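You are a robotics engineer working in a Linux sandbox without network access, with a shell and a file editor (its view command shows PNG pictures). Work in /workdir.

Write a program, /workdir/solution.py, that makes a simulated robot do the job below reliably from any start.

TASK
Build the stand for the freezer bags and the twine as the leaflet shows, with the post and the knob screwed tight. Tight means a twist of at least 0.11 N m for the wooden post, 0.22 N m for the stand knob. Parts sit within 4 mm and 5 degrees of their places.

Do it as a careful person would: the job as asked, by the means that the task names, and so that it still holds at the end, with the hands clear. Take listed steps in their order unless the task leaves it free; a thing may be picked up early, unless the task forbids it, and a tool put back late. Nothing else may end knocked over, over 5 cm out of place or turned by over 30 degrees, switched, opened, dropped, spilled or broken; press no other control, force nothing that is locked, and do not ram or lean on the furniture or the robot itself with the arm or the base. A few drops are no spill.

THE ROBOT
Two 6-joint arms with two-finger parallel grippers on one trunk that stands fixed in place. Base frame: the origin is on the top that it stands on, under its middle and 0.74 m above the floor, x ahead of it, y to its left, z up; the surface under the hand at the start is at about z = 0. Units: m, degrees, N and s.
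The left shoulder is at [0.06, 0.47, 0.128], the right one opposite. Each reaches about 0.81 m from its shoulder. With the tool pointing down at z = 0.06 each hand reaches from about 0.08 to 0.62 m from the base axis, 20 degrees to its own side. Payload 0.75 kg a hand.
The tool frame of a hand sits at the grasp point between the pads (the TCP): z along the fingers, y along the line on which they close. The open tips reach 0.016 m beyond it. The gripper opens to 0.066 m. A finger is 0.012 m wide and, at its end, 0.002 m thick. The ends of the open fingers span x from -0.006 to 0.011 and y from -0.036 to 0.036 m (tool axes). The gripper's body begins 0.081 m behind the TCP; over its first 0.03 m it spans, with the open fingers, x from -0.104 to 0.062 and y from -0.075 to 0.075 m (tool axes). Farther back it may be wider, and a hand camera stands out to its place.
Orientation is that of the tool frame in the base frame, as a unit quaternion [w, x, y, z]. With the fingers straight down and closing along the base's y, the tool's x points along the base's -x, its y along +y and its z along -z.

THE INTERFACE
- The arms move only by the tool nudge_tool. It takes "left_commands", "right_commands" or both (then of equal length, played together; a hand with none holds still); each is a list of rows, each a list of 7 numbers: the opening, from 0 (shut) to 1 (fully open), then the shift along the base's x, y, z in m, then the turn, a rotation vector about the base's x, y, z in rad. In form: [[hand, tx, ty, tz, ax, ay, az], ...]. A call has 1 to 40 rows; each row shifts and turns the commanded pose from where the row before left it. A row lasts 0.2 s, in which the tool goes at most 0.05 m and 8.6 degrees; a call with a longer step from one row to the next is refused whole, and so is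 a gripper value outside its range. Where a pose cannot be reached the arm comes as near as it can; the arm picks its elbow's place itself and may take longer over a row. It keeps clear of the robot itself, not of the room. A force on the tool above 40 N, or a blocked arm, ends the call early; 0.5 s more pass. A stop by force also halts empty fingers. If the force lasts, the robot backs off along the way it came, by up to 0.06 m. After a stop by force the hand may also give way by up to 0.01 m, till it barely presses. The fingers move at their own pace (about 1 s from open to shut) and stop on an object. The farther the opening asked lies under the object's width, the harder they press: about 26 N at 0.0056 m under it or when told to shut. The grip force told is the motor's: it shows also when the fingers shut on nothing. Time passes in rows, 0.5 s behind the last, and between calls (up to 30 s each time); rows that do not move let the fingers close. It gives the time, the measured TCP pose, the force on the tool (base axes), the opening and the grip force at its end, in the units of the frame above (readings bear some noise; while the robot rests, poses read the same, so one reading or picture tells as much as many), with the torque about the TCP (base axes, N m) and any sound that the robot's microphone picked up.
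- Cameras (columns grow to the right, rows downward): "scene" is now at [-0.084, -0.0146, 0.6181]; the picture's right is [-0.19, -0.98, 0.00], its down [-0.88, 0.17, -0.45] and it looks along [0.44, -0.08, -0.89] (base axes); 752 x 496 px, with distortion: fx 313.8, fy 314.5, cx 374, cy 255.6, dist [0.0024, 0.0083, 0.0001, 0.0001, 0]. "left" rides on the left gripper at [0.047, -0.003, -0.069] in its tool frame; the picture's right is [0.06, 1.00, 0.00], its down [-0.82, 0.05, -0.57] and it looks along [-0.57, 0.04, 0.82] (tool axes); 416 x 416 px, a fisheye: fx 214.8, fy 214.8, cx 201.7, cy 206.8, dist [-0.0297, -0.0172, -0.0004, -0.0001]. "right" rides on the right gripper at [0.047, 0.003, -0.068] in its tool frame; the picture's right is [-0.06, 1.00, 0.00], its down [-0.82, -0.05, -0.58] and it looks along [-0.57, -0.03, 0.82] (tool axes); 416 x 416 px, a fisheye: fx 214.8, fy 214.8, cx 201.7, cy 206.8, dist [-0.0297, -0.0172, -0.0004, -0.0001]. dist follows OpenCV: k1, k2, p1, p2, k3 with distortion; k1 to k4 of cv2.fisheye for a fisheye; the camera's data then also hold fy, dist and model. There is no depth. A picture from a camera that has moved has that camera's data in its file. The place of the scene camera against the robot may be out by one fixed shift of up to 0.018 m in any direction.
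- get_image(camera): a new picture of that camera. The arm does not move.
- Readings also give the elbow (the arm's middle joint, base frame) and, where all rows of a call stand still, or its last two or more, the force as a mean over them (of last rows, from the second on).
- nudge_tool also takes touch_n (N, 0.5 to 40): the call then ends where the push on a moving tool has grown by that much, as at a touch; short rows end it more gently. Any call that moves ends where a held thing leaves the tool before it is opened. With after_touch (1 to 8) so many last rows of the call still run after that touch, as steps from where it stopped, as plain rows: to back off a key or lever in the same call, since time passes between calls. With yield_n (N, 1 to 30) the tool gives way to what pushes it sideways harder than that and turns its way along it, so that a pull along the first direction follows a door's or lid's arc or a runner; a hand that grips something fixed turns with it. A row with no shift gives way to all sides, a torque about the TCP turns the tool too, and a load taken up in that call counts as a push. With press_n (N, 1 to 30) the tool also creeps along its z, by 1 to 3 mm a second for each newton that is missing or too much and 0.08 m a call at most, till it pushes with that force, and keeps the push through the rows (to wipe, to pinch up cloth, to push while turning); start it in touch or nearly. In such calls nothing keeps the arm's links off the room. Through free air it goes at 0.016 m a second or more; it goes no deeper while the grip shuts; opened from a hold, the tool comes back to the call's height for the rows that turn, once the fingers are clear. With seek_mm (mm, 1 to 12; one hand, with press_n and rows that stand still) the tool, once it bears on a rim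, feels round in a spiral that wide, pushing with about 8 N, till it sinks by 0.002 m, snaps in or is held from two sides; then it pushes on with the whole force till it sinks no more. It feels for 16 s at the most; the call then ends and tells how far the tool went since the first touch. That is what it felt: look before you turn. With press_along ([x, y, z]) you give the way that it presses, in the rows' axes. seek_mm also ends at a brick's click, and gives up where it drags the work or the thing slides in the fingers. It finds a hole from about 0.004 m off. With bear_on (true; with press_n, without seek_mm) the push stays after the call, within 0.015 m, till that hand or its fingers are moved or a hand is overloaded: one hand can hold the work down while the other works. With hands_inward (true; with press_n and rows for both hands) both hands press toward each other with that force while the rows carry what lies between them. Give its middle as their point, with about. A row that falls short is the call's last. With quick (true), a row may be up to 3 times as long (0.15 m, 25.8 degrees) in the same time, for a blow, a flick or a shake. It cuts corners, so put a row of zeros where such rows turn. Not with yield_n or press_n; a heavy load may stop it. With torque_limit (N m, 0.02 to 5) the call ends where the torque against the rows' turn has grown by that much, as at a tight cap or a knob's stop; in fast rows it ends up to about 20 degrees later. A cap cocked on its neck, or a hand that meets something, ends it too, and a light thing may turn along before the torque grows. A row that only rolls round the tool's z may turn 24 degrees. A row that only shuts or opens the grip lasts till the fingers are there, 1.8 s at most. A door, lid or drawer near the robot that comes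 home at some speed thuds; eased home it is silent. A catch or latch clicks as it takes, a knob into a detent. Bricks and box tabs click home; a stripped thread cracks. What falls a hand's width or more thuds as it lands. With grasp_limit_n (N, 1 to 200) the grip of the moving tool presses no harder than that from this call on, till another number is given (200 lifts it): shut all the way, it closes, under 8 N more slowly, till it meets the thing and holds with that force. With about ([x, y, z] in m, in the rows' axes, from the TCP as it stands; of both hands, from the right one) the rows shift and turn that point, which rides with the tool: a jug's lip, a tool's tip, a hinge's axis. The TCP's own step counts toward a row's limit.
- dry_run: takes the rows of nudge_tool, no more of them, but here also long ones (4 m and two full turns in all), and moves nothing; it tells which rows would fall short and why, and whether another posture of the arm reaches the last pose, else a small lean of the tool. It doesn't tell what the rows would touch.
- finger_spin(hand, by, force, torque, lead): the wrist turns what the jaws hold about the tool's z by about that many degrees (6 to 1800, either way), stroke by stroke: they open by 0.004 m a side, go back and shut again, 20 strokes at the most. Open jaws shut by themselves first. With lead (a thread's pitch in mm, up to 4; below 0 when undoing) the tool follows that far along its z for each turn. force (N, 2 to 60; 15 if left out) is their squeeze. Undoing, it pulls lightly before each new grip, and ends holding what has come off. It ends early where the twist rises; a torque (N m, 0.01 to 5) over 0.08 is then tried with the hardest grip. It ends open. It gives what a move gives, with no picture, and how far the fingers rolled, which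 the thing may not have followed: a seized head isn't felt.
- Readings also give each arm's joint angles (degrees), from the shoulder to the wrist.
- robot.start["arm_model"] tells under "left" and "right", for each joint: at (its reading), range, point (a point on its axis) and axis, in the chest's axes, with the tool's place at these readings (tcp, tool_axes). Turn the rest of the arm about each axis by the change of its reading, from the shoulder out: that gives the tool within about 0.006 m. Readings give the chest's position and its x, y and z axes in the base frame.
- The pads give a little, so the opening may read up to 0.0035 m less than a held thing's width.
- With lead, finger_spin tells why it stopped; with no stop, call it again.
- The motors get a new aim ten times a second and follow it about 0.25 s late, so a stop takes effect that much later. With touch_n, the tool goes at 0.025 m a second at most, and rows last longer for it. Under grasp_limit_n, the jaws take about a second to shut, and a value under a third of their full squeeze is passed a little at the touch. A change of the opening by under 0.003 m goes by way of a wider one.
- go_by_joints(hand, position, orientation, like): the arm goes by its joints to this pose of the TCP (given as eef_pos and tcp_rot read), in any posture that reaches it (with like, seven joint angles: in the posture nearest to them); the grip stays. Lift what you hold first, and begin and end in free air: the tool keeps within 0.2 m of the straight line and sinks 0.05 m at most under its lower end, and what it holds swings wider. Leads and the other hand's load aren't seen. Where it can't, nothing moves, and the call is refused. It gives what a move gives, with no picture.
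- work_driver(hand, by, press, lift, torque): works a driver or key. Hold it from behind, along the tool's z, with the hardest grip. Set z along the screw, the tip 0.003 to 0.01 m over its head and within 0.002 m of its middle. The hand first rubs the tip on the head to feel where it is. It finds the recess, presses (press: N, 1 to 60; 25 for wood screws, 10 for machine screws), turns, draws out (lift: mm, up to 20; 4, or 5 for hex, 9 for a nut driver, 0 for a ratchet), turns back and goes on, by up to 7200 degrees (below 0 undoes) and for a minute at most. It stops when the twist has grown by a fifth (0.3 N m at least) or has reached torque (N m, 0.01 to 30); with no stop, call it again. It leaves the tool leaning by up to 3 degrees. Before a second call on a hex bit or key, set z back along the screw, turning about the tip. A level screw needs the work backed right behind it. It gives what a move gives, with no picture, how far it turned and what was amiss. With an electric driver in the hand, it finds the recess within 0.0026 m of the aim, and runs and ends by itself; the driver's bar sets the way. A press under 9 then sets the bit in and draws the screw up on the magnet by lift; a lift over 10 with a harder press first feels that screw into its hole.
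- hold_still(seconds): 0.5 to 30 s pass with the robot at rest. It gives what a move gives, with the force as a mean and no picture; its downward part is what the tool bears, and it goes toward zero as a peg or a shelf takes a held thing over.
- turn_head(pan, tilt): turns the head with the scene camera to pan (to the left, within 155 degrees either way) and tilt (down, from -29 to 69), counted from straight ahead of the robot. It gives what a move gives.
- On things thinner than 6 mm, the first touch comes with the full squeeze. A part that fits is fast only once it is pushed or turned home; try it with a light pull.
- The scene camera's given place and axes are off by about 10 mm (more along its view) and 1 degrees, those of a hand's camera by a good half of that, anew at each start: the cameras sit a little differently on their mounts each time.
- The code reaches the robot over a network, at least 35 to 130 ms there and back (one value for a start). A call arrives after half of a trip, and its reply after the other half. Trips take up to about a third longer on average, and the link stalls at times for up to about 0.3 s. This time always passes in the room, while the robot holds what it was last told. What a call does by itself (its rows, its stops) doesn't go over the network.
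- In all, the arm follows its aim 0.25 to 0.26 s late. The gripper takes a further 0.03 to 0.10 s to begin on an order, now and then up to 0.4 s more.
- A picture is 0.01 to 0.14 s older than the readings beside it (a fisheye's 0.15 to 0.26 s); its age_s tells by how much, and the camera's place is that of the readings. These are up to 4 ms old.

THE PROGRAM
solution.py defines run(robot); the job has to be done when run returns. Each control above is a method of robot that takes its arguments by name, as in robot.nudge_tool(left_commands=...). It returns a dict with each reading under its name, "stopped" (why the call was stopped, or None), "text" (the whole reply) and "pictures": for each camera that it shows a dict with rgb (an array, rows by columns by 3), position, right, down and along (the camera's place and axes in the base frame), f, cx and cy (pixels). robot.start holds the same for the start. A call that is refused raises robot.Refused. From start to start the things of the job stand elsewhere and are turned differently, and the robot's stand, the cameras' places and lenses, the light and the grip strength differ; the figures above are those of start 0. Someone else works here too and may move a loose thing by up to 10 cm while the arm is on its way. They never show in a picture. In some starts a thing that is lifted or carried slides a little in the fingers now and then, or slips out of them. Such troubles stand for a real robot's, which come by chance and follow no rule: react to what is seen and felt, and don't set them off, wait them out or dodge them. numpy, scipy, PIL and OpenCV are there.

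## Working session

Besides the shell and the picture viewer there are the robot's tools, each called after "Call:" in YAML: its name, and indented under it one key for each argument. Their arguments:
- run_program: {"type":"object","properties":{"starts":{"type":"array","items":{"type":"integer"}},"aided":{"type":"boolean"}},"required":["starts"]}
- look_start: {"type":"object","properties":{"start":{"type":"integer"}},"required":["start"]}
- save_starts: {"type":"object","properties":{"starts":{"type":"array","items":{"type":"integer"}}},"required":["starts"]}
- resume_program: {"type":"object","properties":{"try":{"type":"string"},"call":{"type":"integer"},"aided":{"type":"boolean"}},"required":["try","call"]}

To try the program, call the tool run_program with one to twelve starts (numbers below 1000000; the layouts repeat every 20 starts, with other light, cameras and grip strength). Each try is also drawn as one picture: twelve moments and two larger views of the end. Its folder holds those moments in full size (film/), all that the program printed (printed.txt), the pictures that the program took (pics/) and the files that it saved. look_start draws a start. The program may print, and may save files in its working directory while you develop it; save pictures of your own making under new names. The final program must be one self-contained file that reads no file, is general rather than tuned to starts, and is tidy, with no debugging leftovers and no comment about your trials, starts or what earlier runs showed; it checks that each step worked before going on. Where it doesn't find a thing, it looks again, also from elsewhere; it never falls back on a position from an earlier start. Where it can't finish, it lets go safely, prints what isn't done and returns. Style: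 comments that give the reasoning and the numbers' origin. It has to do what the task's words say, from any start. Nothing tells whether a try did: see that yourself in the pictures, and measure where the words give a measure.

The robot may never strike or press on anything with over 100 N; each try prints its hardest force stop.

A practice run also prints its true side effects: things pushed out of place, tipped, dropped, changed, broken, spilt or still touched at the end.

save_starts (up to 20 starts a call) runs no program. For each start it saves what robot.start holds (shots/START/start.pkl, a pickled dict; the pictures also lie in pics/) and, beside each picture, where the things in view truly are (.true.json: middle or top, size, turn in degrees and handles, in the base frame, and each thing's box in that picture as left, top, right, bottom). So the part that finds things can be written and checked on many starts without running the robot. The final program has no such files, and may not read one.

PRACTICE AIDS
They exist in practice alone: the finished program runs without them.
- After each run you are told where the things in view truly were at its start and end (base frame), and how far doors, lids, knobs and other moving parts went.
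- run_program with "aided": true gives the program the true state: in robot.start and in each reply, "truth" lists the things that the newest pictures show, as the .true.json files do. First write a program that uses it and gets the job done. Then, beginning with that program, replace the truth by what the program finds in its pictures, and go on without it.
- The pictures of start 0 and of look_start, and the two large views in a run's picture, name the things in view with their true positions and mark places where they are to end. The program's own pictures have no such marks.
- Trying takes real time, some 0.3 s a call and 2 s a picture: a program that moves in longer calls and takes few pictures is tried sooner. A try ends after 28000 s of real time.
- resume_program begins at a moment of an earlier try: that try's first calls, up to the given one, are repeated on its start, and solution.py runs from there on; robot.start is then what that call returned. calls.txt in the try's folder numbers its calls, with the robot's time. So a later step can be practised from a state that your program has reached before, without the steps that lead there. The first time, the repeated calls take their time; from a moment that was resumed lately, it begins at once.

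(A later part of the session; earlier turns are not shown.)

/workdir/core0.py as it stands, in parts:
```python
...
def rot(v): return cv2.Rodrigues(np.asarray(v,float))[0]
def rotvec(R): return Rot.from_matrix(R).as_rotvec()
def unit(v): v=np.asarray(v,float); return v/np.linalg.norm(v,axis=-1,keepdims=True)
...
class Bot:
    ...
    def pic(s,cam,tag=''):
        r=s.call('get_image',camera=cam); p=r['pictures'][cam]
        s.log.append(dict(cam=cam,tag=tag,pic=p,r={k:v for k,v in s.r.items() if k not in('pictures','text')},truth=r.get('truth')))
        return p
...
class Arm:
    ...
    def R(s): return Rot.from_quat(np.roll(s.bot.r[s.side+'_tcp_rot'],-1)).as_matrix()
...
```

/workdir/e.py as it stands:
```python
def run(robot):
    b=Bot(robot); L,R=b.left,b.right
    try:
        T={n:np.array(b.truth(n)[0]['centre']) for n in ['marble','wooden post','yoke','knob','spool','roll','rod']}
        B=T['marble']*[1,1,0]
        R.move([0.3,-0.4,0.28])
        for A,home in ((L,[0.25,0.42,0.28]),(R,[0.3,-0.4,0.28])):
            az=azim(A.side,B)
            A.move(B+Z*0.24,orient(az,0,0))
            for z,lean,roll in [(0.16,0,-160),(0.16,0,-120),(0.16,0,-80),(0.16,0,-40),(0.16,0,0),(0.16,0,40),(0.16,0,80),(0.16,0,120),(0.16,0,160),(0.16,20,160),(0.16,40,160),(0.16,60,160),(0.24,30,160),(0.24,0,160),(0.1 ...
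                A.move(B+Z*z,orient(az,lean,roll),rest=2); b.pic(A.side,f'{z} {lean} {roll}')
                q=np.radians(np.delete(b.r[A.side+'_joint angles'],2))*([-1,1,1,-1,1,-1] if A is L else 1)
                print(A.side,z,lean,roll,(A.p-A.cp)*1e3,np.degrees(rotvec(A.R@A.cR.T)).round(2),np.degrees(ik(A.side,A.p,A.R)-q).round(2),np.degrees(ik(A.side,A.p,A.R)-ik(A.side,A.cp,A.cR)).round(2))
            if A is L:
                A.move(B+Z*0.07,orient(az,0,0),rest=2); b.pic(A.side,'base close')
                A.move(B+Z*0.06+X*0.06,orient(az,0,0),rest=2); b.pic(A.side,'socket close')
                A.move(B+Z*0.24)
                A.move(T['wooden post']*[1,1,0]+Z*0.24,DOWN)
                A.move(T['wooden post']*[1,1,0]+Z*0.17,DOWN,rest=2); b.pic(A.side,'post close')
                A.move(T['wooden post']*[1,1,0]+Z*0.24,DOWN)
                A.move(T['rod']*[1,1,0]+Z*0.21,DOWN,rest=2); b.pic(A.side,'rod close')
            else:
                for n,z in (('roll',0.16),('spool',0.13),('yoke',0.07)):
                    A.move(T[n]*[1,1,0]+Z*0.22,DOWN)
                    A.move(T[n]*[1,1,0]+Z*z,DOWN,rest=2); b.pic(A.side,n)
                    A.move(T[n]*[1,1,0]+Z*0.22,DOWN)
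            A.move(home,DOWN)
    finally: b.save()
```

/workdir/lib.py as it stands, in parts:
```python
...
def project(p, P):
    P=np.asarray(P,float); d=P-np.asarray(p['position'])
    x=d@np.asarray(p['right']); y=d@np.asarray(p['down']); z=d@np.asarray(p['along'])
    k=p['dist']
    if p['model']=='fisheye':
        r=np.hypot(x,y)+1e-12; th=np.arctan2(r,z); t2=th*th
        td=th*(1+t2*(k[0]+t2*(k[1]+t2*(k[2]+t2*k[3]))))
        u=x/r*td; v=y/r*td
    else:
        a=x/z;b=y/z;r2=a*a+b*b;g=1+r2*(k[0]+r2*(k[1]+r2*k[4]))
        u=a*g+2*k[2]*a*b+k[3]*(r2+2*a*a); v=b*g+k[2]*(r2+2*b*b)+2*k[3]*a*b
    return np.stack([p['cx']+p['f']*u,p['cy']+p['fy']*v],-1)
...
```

Call:
run_program:
  starts: [0]
  aided: true

```text
start 0: the program crashed; ended at 30 s after 24 calls; force stops 0; side effects: none; picture: runs/004_start0/film.png
truly, at the start (base frame, m): marble base middle [0.208, -0.012, 0.02], turned -177.0 degrees; pointed rod middle [0.341, 0.272, 0.093], turned -80.0 degrees; pointed rod middle [0.351, 0.219, 0.093], turned -80.0 degrees; freezer bag roll middle [0.209, -0.163, 0.065], turned -21.0 degrees; twine spool middle [0.383, -0.13, 0.05], turned -17.0 degrees; wooden yoke middle [0.273, -0.363, 0.021], turned -96.0 degrees; wooden post middle [0.362, 0.16, 0.085], turned 100.0 degrees; stand knob middle [0.438, -0.03, 0.012], turned 102.0 degrees; post tray middle [0.312, 0.208, 0.017], turned -80.0 degrees; bag stand leaflet middle [0.591, -0.084, 0.133], turned -91.0 degrees; refill tray middle [0.322, -0.368, 0.01], turned -96.0 degrees
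truly, at the end (base frame, m): marble base middle [0.208, -0.012, 0.02], turned -177.0 degrees; pointed rod middle [0.341, 0.272, 0.093], turned -80.0 degrees; pointed rod middle [0.351, 0.219, 0.093], turned -80.0 degrees; freezer bag roll middle [0.209, -0.163, 0.065], turned -21.0 degrees; twine spool middle [0.383, -0.13, 0.05], turned -17.0 degrees; wooden yoke middle [0.273, -0.363, 0.021], turned -96.0 degrees; wooden post middle [0.362, 0.16, 0.085], turned 100.0 degrees; stand knob middle [0.438, -0.03, 0.012], turned 102.0 degrees; refill tray middle [0.322, -0.368, 0.01], turned -96.0 degrees; post tray middle [0.312, 0.208, 0.017], turned -80.0 degrees; bag stand leaflet middle [0.591, -0.084, 0.133], turned -91.0 degrees
left 0.16 0 -160 [ 0.3  1.  -6.6] [ 2.34 -0.3  -0.39] [-0.05  0.05 -0.1  -0.03  0.2   0.  ] [-0.32  1.69 -1.56  0.97  2.03  0.1 ]
left 0.16 0 -120 [  0.2   1.1 -12.2] [ 2.09 -0.21  0.22] [ 0.01  0.13 -0.16 -0.09  0.17 -0.07] [-0.26  1.47 -0.12  0.81  0.6  -0.47]
left 0.16 0 -80 [ -1.6   0.1 -12.1] [ 1.49 -0.02  0.04] [-0.08 -0.02  0.    0.05 -0.06 -0.09] [-0.35  1.12  0.44  0.45 -0.13 -0.39]
left 0.16 0 -40 [ -1.1   0.5 -12.5] [1.11 0.51 0.3 ] [-0.07 -0.06  0.09  0.03 -0.12 -0.14] [-0.04  0.87  0.93 -0.17 -0.59 -0.34]
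left 0.16 0 0 [ -1.5   1.6 -12. ] [ 1.39  1.11 -0.08] [ 0.02  0.03 -0.16  0.05  0.08  0.02] [ 0.15  0.97  0.68 -0.65  0.01  0.22]
left 0.16 0 40 [-1.7  1.5 -3.3] [1.12 1.43 0.09] [ 0.04 -0.01  0.03 -0.03 -0.13  0.06] [ 0.27  0.82 -0.74 -1.03  1.4   0.16]
left 0.16 0 80 [-1.2  2.3 -3.2] [1.35 1.27 0.11] [-0.06 -0.02  0.12 -0.01 -0.14  0.03] [ 0.27  0.82 -0.75 -0.81  1.59  0.13]
left 0.16 0 120 [ 0.9  2.2 -0.9] [1.82 0.83 0.19] [-0.06 -0.02  0.04  0.05  0.07 -0.03] [ 0.27  1.31 -2.02 -0.25  2.7   0.07]
left 0.16 0 160 [ 0.4  2.  -4.6] [2.15 0.21 0.31] [ 0.01  0.09 -0.14  0.02  0.17 -0.06] [-0.06  1.43 -1.5   0.42  2.2  -0.36]
left 0.16 20 160 [  0.3   1.4 -10.9] [2.96 0.36 0.46] [-0.03  0.02 -0.08 -0.01  0.   -0.13] [-0.2   1.91 -1.36  0.79  2.39 -0.83]
left 0.16 40 160 [-0.2  1.3 -8.9] [3.05 0.49 0.12] [ 0.08  0.07 -0.07 -0.33  0.06  0.31] [-0.18  1.39 -1.41  0.97  3.09 -0.79]
Traceback (most recent call last):
  File "solution.py", line 91, in run
    A.move(B+Z*z,orient(az,lean,roll),rest=2); b.pic(A.side,f'{z} {lean} {roll}')
    ~~~~~~^^^^^^^^^^^^^^^^^^^^^^^^^^^^^^^^^^^
  File "solution.py", line 71, in move
    assert b is not None and (b>LOW).all() and (b<HIGH).all(),(p,b)
           ^^^^^^^^^^^^^^^^^^^^^^^^^^^^^^^^^^^^^^^^^^^^^^^^^^
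AssertionError: (array([ 0.208, -0.012,  0.16 ]), array([-1.2729,  0.0677,  2.0793, -3.1416,  0.0525, -0.3491]))
```

```bash
cd /workdir; sed -i 's/(0.16,60,160),//' e.py; cat core0.py e.py > solution.py
```

```text
(no output)
```

Call:
run_program:
  starts: [0,19]
  aided: true

```text
start 0: the program ran to its end; ended at 111 s after 92 calls; force stops 0; side effects: none; picture: runs/005_start0/film.png
truly, at the start (base frame, m): marble base middle [0.208, -0.012, 0.02], turned -177.0 degrees; pointed rod middle [0.341, 0.272, 0.093], turned -80.0 degrees; pointed rod middle [0.351, 0.219, 0.093], turned -80.0 degrees; freezer bag roll middle [0.209, -0.163, 0.065], turned -21.0 degrees; twine spool middle [0.383, -0.13, 0.05], turned -17.0 degrees; wooden yoke middle [0.273, -0.363, 0.021], turned -96.0 degrees; wooden post middle [0.362, 0.16, 0.085], turned 100.0 degrees; stand knob middle [0.438, -0.03, 0.012], turned 102.0 degrees; post tray middle [0.312, 0.208, 0.017], turned -80.0 degrees; bag stand leaflet middle [0.591, -0.084, 0.133], turned -91.0 degrees; refill tray middle [0.322, -0.368, 0.01], turned -96.0 degrees
truly, at the end (base frame, m): marble base middle [0.208, -0.012, 0.02], turned -177.0 degrees; pointed rod middle [0.341, 0.272, 0.093], turned -80.0 degrees; pointed rod middle [0.351, 0.219, 0.093], turned -80.0 degrees; freezer bag roll middle [0.209, -0.163, 0.065], turned -21.0 degrees; twine spool middle [0.383, -0.13, 0.05], turned -17.0 degrees; wooden yoke middle [0.273, -0.363, 0.021], turned -96.0 degrees; wooden post middle [0.362, 0.16, 0.085], turned 100.0 degrees; stand knob middle [0.438, -0.03, 0.012], turned 102.0 degrees; refill tray middle [0.322, -0.368, 0.01], turned -96.0 degrees; post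 tray middle [0.312, 0.208, 0.017], turned -80.0 degrees
[-0.19  2.36 -4.07  0.65  3.35 -0.26]
left 0.16 0 160 [ 0.2  2.6 -9.5] [3.07 0.26 0.21] [-0.08  0.03 -0.06  0.04  0.15 -0.14] [-0.15  2.06 -1.62  0.64  2.58 -0.34]
left 0.16 0 80 [-0.4  0.6 -8.1] [ 2.13  1.45 -0.11] [ 0.04  0.08 -0.06 -0.15  0.05 -0.04] [ 0.27  2.01 -1.83 -0.75  2.28  0.36]
left 0.16 0 0 [  0.    0.8 -12.8] [ 1.23  1.09 -0.08] [-0.04  0.    0.01  0.03 -0.11 -0.13] [ 0.29  1.13  0.55 -0.67 -0.18  0.37]
right 0.16 0 -160 [ 0.4 -0.5 -8.3] [-2.97  0.33 -0.5 ] [-0.03 -0.05  0.07  0.03 -0.09  0.09] [ 0.17  2.34 -2.16 -0.57  2.75  0.69]
right 0.16 0 -120 [-1.  -0.1 -8. ] [-2.84  0.74  0.2 ] [-0.03  0.04  0.03  0.03 -0.04 -0.01] [ 0.18  2.33 -2.2  -0.17  2.8  -0.01]
right 0.16 0 -80 [-1.5 -0.6 -8.6] [-2.7   1.5   0.11] [-0.    0.08 -0.05 -0.01  0.1   0.08] [-0.1   2.27 -1.98  0.59  2.74 -0.22]
right 0.16 0 -40 [-1.1  0.  -8.4] [-1.9   1.69  0.18] [-0.   -0.02 -0.05  0.01  0.    0.09] [-0.3   1.87 -1.38  1.01  1.85 -0.51]
right 0.16 0 0 [-1.  -0.9 -8.5] [-1.17  1.42  0.25] [-0.03 -0.12  0.16 -0.03 -0.18 -0.02] [-0.32  1.07 -0.08  0.97  0.57 -0.62]
right 0.16 0 40 [ 0.1 -0.9 -8.6] [-0.76  0.97 -0.04] [-0.04 -0.06  0.01 -0.01  0.07  0.07] [-0.33  0.73  0.48  0.69 -0.19 -0.33]
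right 0.16 0 80 [ 0.3 -1.2 -8.3] [-1.04 -0.04  0.11] [-0.04 -0.06  0.11  0.04  0.02 -0.02] [ 0.07  0.63  0.57 -0.36 -0.23 -0.02]
right 0.16 0 120 [-0.4 -2.5 -7.7] [-1.68 -0.38 -0.25] [ 0.01  0.01 -0.1  -0.07  0.07  0.11] [ 0.32  0.7   0.37 -0.87  0.42  0.61]
right 0.16 0 160 [-0.7 -2.7 -1.9] [-1.77 -0.52  0.01] [ 0.1  -0.09  0.05 -0.13 -0.03  0.13] [ 0.41  0.6  -0.58 -1.03  1.52  0.43]
right 0.16 20 160 [-0.2 -0.8 -6.9] [-2.44 -0.46 -0.58] [ 0.01  0.05 -0.04 -0.14  0.11  0.12] [ 0.62  1.38 -1.08 -1.74  1.92  1.62]
right 0.16 40 160 [-0.3 -1.2 -6.1] [-2.33 -0.04 -1.  ] [-0.04  0.01 -0.05  0.1   0.1  -0.11] [ 0.66  0.93 -0.93 -3.2   2.25  3.59]
right 0.24 30 160 [-3.1 -2.2 -1.1] [-1.65 -0.54 -0.36] [-0.01 -0.01 -0.02 -0.02  0.06  0.07] [ 0.9   0.24 -0.54 -1.72  1.73  1.47]
right 0.24 0 160 [-2.   0.2  0.4] [-1.44 -0.84 -0.15] [ 0.03  0.1  -0.29  0.03  0.22  0.05] [ 0.74  1.09 -1.87 -1.27  1.91  0.55]
right 0.16 0 160 [-1.1 -0.6 -8.6] [-2.58 -0.53  0.01] [ 0.03  0.13 -0.16  0.02  0.14  0.07] [ 0.63  1.72 -1.09 -1.28  1.68  0.67]
right 0.16 0 80 [-1.5 -0.1 -8.8] [-1.17 -0.26 -0.12] [ 0.01  0.11 -0.06 -0.    0.09  0.07] [ 0.42  0.8   0.4  -0.6  -0.17  0.57]
right 0.16 0 0 [-1.9 -0.9 -7.8] [-0.81  1.11 -0.07] [ 0.04 -0.04 -0.01  0.01 -0.04  0.17] [-0.15  0.65  0.46  0.81  0.01 -0.13]

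start 19: the program ran to its end; ended at 113 s after 92 calls; force stops 0; side effects: none; picture: runs/005_start19/film.png
truly, at the start (base frame, m): marble base middle [0.218, -0.001, 0.02], turned -159.0 degrees; pointed rod middle [0.302, 0.285, 0.093], turned -77.0 degrees; pointed rod middle [0.314, 0.232, 0.093], turned -77.0 degrees; freezer bag roll middle [0.276, -0.155, 0.065], turned 59.0 degrees; twine spool middle [0.127, -0.189, 0.05], turned -3.0 degrees; wooden yoke middle [0.211, -0.307, 0.021], turned -93.0 degrees; wooden post middle [0.328, 0.174, 0.085], turned 103.0 degrees; stand knob middle [0.284, 0.394, 0.012], turned 89.0 degrees; bag stand leaflet middle [0.505, -0.02, 0.133], turned -91.0 degrees; post tray middle [0.276, 0.219, 0.017], turned -77.0 degrees; refill tray middle [0.261, -0.31, 0.01], turned -93.0 degrees
truly, at the end (base frame, m): marble base middle [0.218, -0.001, 0.02], turned -159.0 degrees; pointed rod middle [0.302, 0.285, 0.093], turned -77.0 degrees; pointed rod middle [0.314, 0.232, 0.093], turned -77.0 degrees; freezer bag roll middle [0.276, -0.155, 0.065], turned 59.0 degrees; twine spool middle [0.127, -0.189, 0.05], turned -3.0 degrees; wooden yoke middle [0.211, -0.307, 0.021], turned -93.0 degrees; wooden post middle [0.328, 0.174, 0.085], turned 103.0 degrees; stand knob middle [0.284, 0.394, 0.012], turned 89.0 degrees; refill tray middle [0.261, -0.31, 0.01], turned -93.0 degrees; post tray middle [0.276, 0.219, 0.017], turned -77.0 degrees; blue dish cloth middle [0.19, -0.748, 0.019], its own corners [[0.285, -0.809, 0.004], [0.238, -0.717, 0.002], [0.153, -0.657, 0.001], [0.148, -0.858, 0.002]], 26% lying open
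  1.99 -2.97  0.49  2.76 -0.23]
left 0.16 0 160 [  0.4  -0.7 -12.9] [3.12 0.4  0.12] [ 0.02  0.12 -0.2  -0.01  0.16 -0.03] [-0.22  2.9  -2.34  0.59  2.53 -0.33]
left 0.16 0 80 [ -1.   -0.6 -12.5] [ 2.63  1.73 -0.53] [ 0.03  0.05 -0.09 -0.08  0.09  0.  ] [ 0.18  2.73 -2.13 -0.78  2.45  0.7 ]
left 0.16 0 0 [ -0.3  -0.2 -11.9] [ 1.44  1.22 -0.15] [-0.02 -0.01  0.02  0.01  0.05 -0.  ] [ 0.24  1.57 -0.32 -0.69  0.51  0.4 ]
right 0.16 0 -160 [ 1.3 -0.9 -7.2] [-3.38  0.41 -0.56] [-0.02  0.03 -0.08  0.03  0.08  0.04] [ 0.09  2.77 -3.18 -0.67  3.74  0.64]
right 0.16 0 -120 [-1.8  0.  -7.2] [-3.    1.2   0.34] [ 0.01  0.    0.03 -0.02 -0.01 -0.01] [ 0.13  2.64 -2.97  0.18  3.55 -0.21]
right 0.16 0 -80 [-1.8 -0.1 -8. ] [-2.47  1.93  0.35] [-0.04  0.05  0.01  0.12 -0.   -0.06] [-0.22  2.38 -2.39  1.02  2.96 -0.56]
right 0.16 0 -40 [-0.7  0.  -8.1] [-1.92  1.87  0.32] [ 0.    0.1  -0.09  0.03  0.02  0.01] [-0.38  2.03 -1.79  1.13  2.18 -0.69]
right 0.16 0 0 [-0.5 -0.8 -8.1] [-1.39  1.54 -0.03] [ 0.    0.01  0.04  0.01 -0.03  0.04] [-0.38  1.34 -0.65  1.01  1.13 -0.36]
right 0.16 0 40 [ 0.4 -0.7 -8.1] [-0.69  0.76 -0.06] [ 0.01  0.03  0.05 -0.   -0.08 -0.02] [-0.27  0.67  0.45  0.5  -0.22 -0.22]
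right 0.16 0 80 [ 0.4 -0.8 -7.7] [-1.03  0.08  0.13] [ 0.01  0.09 -0.23  0.04  0.14  0.01] [ 0.03  0.73  0.28 -0.26 -0.   -0.09]
right 0.16 0 120 [-0.6 -2.1 -6.1] [-1.67 -0.63  0.2 ] [ 0.02  0.13 -0.11 -0.12  0.17  0.05] [ 0.44  0.66  0.09 -1.12  0.64  0.25]
right 0.16 0 160 [-0.8 -2.3  1.9] [-1.77 -0.67 -0.09] [ 0.07  0.12 -0.13 -0.09  0.09  0.15] [ 0.48  0.65 -1.42 -1.19  2.25  0.55]
right 0.16 20 160 [-0.3 -1.3 -6.3] [-2.68 -0.3  -0.27] [ 0.   -0.05  0.01  0.1  -0.1   0.  ] [ 0.52  1.42 -1.37 -1.5   2.41  1.1 ]
right 0.16 40 160 [ 0.2 -1.6 -5.4] [-2.76 -0.34 -0.88] [-0.02  0.   -0.05 -0.05  0.12  0.09] [ 0.69  0.95 -1.26 -3.65  2.88  3.59]
right 0.24 30 160 [-1.5 -2.8  1.2] [-1.83 -0.38 -0.55] [-0.09  0.03 -0.09  0.11  0.09 -0.17] [ 0.63  0.35 -1.2  -1.59  2.49  1.33]
right 0.24 0 160 [-0.7 -1.   2.8] [-1.69 -0.75 -0.25] [ 0.02 -0.03  0.02 -0.01  0.09 -0.05] [ 0.54  1.67 -3.45 -1.31  3.15  0.35]
right 0.16 0 160 [-0.2 -0.8 -7.2] [-2.83 -0.44 -0.09] [-0.    0.05 -0.09  0.    0.19  0.09] [ 0.52  1.99 -1.89 -1.3   2.45  0.59]
right 0.16 0 80 [-2.3 -0.4 -7.2] [-1.17 -0.26  0.13] [-0.03 -0.   -0.06 -0.01  0.1  -0.03] [ 0.48  0.63  0.34 -0.61  0.06  0.37]
right 0.16 0 0 [-1.9 -1.9 -5.9] [-0.87  1.21 -0.35] [-0.03 -0.07  0.07 -0.03 -0.09  0.02] [-0.21  0.46  0.38  0.87  0.37  0.12]
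```

```bash
cd /workdir; ls runs runs/005*
```

```text
runs:
002_start6
003_start0
004_start0
005_start0
005_start19

runs/005_start0:
calls.txt
film
film.png
log.pkl
pics
printed.txt
solution.py

runs/005_start19:
calls.txt
film
film.png
log.pkl
pics
printed.txt
solution.py
```

```bash
cd /workdir; cat > mont.py <<'EOF'
import sys,pickle,cv2,numpy as np,glob
def mont(ims,cols,out='v/a.png'):
    h=max(i.shape[0] for i in ims); w=max(i.shape[1] for i in ims)
    rows=(len(ims)+cols-1)//cols; M=np.zeros((rows*h,cols*w,3),np.uint8)
    for k,i in enumerate(ims): M[k//cols*h:k//cols*h+i.shape[0],k%cols*w:k%cols*w+i.shape[1]]=i
    cv2.imwrite(out,M[...,::-1])
def load(run): return pickle.load(open(glob.glob(f'runs/{run}/log.pkl')[0],'rb'))
def big(a,s,txt=''):
    a=cv2.resize(np.ascontiguousarray(a),None,fx=s,fy=s,interpolation=cv2.INTER_CUBIC if s>1 else cv2.INTER_AREA)
    cv2.putText(a,txt,(3,14),0,0.5,(255,255,0),1); return a
if __name__=='__main__':
    log=load(sys.argv[1]); s=float(sys.argv[2]); cols=int(sys.argv[3])
    idx=[int(a) for a in sys.argv[4:]] or range(len(log))
    ims=[]
    for i in idx:
        a=log[i]['pic']['rgb']
        if a.shape[1]>416: a=a[:416,168:584]
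        ims.append(big(a,s,f"{i} {log[i]['cam']} {log[i]['tag']}"))
    mont(ims,cols)
EOF
python3 mont.py 005_start0 1.5 3 16 17 18 19 36 37 38 8 10
```

```text
(no output)
```

View /workdir/v/a.png

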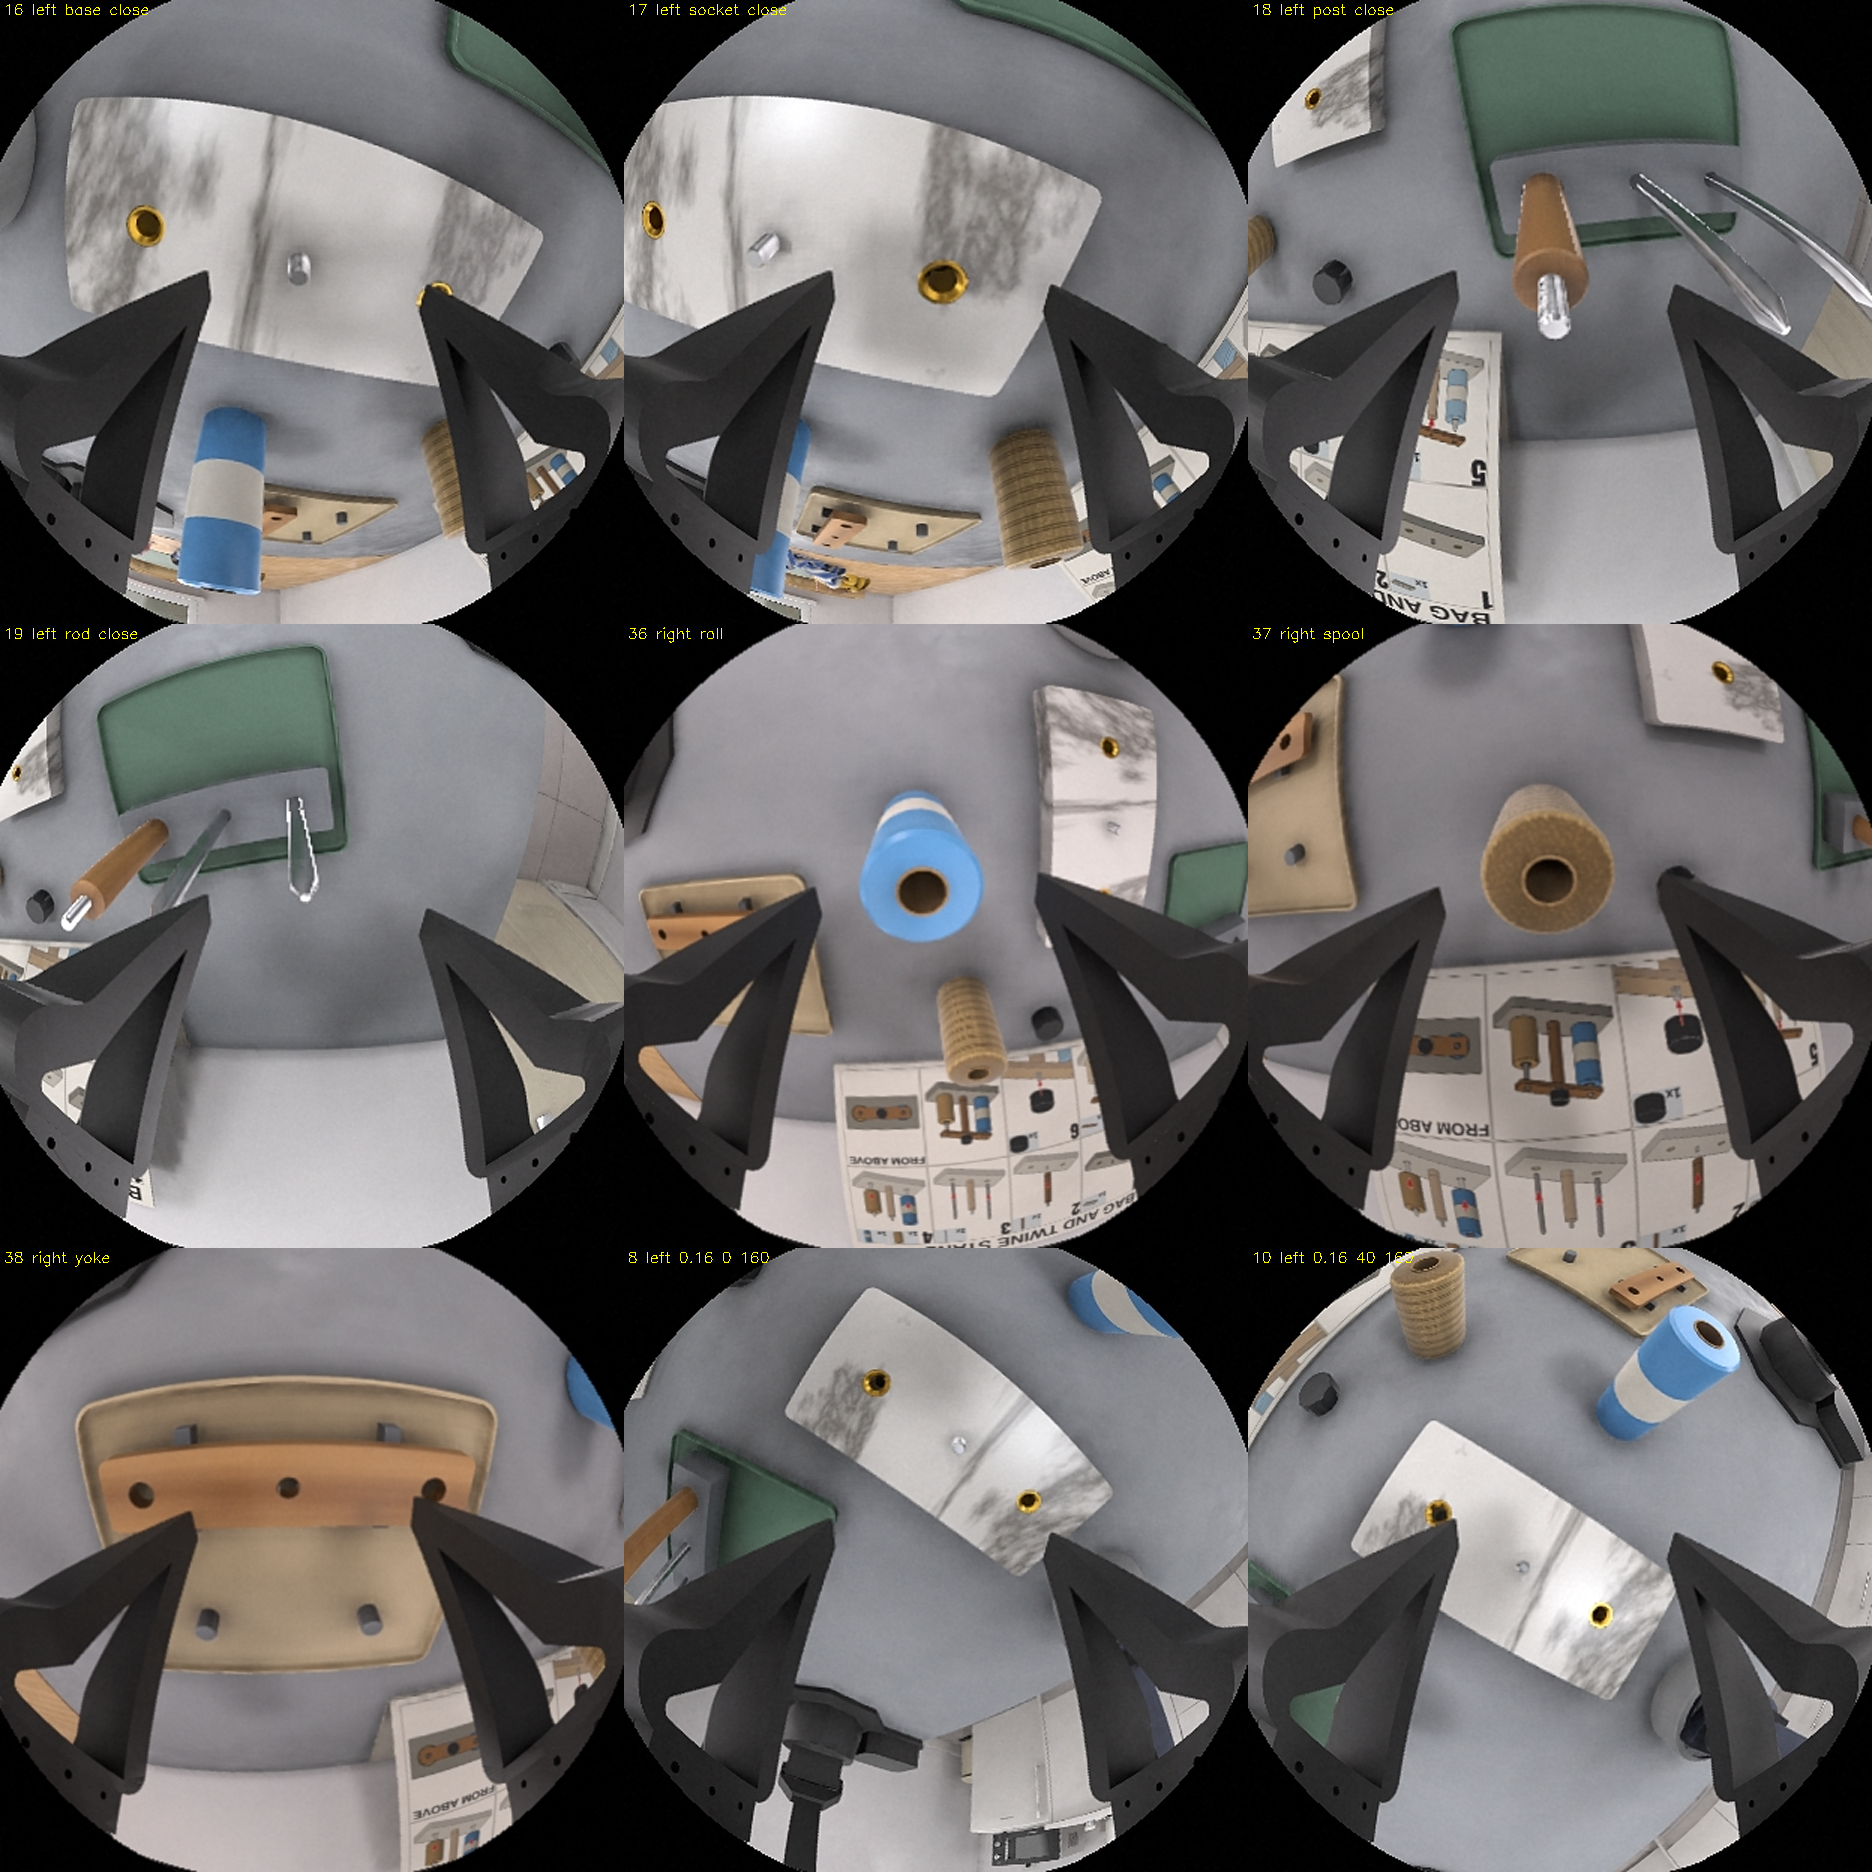

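```bash
cd /workdir; cat > vis0.py <<'EOF'
class View:
    def __init__(s,pic):
        s.rgb=pic['rgb']; s.pos=np.array(pic['position'],float)
        u,_,vt=np.linalg.svd(np.array([pic['right'],pic['down'],pic['along']],float).T); s.R=u@vt
        s.f=np.array([pic['f'],pic['fy']]); s.c=np.array([pic['cx'],pic['cy']]); s.k=np.array(pic['dist'],float); s.fish=pic['model']=='fisheye'
        s.log=np.log(cv2.GaussianBlur(s.rgb.astype(np.float32),(0,0),0.6)+12)
    def pix(s,C):
        x,y,z=C[...,0],C[...,1],C[...,2]; k=s.k
        if s.fish:
            r=np.hypot(x,y)+1e-12; th=np.minimum(np.arctan2(r,z),1.6); t2=th*th
            g=th*(1+t2*(k[0]+t2*(k[1]+t2*(k[2]+t2*k[3]))))/r; u,v=x*g,y*g
        else:
            z=np.maximum(z,1e-3); a=x/z;b=y/z;r2=a*a+b*b;g=1+r2*(k[0]+r2*(k[1]+r2*k[4]))
            u=a*g+2*k[2]*a*b+k[3]*(r2+2*a*a); v=b*g+k[2]*(r2+2*b*b)+2*k[3]*a*b
        return np.stack([u,v],-1)*s.f+s.c
    def project(s,P): return s.pix((np.asarray(P,float)-s.pos)@s.R)
    def rays(s,uv):
        uv=np.asarray(uv,float); d=(uv-s.c)/s.f; k=s.k
        if s.fish:
            r=np.linalg.norm(d,axis=-1,keepdims=True)+1e-12; th=r
            for _ in range(12): t2=th*th; th=np.minimum(r/(1+t2*(k[0]+t2*(k[1]+t2*(k[2]+t2*k[3])))),1.6)
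            C=np.concatenate([d/r*np.sin(th),np.cos(th)],-1)
        else:
            n=cv2.undistortPoints(d.reshape(-1,1,2),np.eye(3),k).reshape(d.shape); C=unit(np.concatenate([n,np.ones_like(n[...,:1])],-1))
        return C@s.R.T
    def hit(s,uv,z):
        d=s.rays(uv); return s.pos+d*((z-s.pos[2])/d[...,2])[...,None]
def sample(img,uv):
    uv=np.asarray(uv,np.float32); m=uv.reshape(-1,uv.shape[-2],2) if uv.ndim>2 else uv[None]
    return cv2.remap(img,m,None,cv2.INTER_CUBIC,borderMode=cv2.BORDER_REPLICATE).reshape(uv.shape[:-1]+img.shape[2:])
def seg(a,b,n):
    t=(np.arange(n)[:,None]+.5)/n; a,b=np.array(a,float),np.array(b,float)
    return np.stack([a+(b-a)*t,a+(b-a)*t+unit(b-a)*5e-4],1)
def ring(c,r,n,a0=0,a1=2*np.pi):
    a=a0+(a1-a0)*(np.arange(n)[:,None]+.5)/n+np.array([0,0.02])
    return np.asarray(c,float)+r*np.stack([np.cos(a),np.sin(a),0*a],-1)
def edges(v,uv2,reach,w=None):
    """uv2: n,2,2 point and point along tangent. returns found point, normal, strength"""
    u=uv2[:,0]; t=unit(uv2[:,1]-u); n=np.stack([-t[:,1],t[:,0]],-1)
    d=np.arange(-reach-1,reach+1.01,.5)
    prof=sum(sample(v.log,u[:,None]+d[None,:,None]*n[:,None]+k*t[:,None]) for k in(-1,0,1))/3
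    g=prof[:,2:]-prof[:,:-2]; d=d[1:-1]
    g=np.linalg.norm(g,axis=-1) if w is None else np.maximum((g*np.asarray(w).reshape(-1,1,3)).sum(-1),0)
    pk=(g[:,1:-1]>=g[:,2:])&(g[:,1:-1]>g[:,:-2])
    sc=pk*np.sqrt(g[:,1:-1])*np.exp(-.5*(d[1:-1]/reach)**2)
    j=sc.argmax(1)+1; i=np.arange(len(u)); a,b,c=g[i,j-1],g[i,j],g[i,j+1]
    off=d[j]+.25*(c-a)/np.maximum(2*b-a-c,1e-6)*(sc.max(1)>0)
    return u+off[:,None]*n,n,b*(sc.max(1)>0)
EOF
cat core0.py vis0.py > c.py
cat > t1.py <<'EOF'
from c import *; from mont import *
log=load('005_start0')
B=[t for t in log[0]['truth'] if 'marble' in t['name']][0]
Rb=rot(Z*np.radians(B['yaw'])); pb=np.array(B['centre'])*[1,1,0]
ims=[]
for i in [0,2,4,6,8,10,16,20,24,28,30,31]:
    v=View(log[i]['pic']); a=v.rgb.copy()
    c=[[.108,.052],[-.108,.052],[-.108,-.052],[.108,-.052]]
    P=np.concatenate([seg([*c[k-1],.028],[*c[k],.028],20) for k in range(4)]+[ring([x,0,.028],.008,10) for x in(-.064,.064)])[:,0]@Rb.T+pb
    for u in v.project(P): cv2.circle(a,tuple(np.round(u).astype(int)),1,(255,0,0),-1)
    ims.append(big(a,1,f"{i} {log[i]['tag']}"))
    r=log[i]['r'];h=log[i]['cam'];R=Rot.from_quat(np.roll(r[h+'_tcp_rot'],-1)).as_matrix()
    print((v.pos-r[h+'_eef_pos'])@R,np.degrees(rotvec(R.T@v.R)))
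mont(ims,4)
EOF
python3 t1.py
```

```text
[ 0.0473 -0.0025 -0.068 ] [-27.9677 -26.3933  83.6279]
[ 0.0473 -0.003  -0.0677] [-28.0883 -26.6009  83.6086]
[ 0.0471 -0.003  -0.068 ] [-28.1754 -26.4517  83.7499]
[ 0.0469 -0.0027 -0.0681] [-28.0472 -26.408   83.6463]
[ 0.047  -0.0023 -0.0679] [-27.9755 -26.4649  83.7423]
[ 0.0468 -0.0025 -0.0682] [-28.082  -26.3358  83.7622]
[ 0.0468 -0.003  -0.0682] [-28.1616 -26.4362  83.7855]
[ 0.0466  0.0036 -0.0675] [-27.0201 -28.5027  90.236 ]
[ 0.0474  0.0022 -0.0677] [-26.7454 -28.5401  90.3492]
[ 0.0463  0.0036 -0.0675] [-26.8928 -28.6617  90.2349]
[ 0.0459  0.0031 -0.0681] [-27.026  -28.4835  90.2541]
[ 0.0459  0.0032 -0.0678] [-26.9549 -28.5919  90.2543]
```

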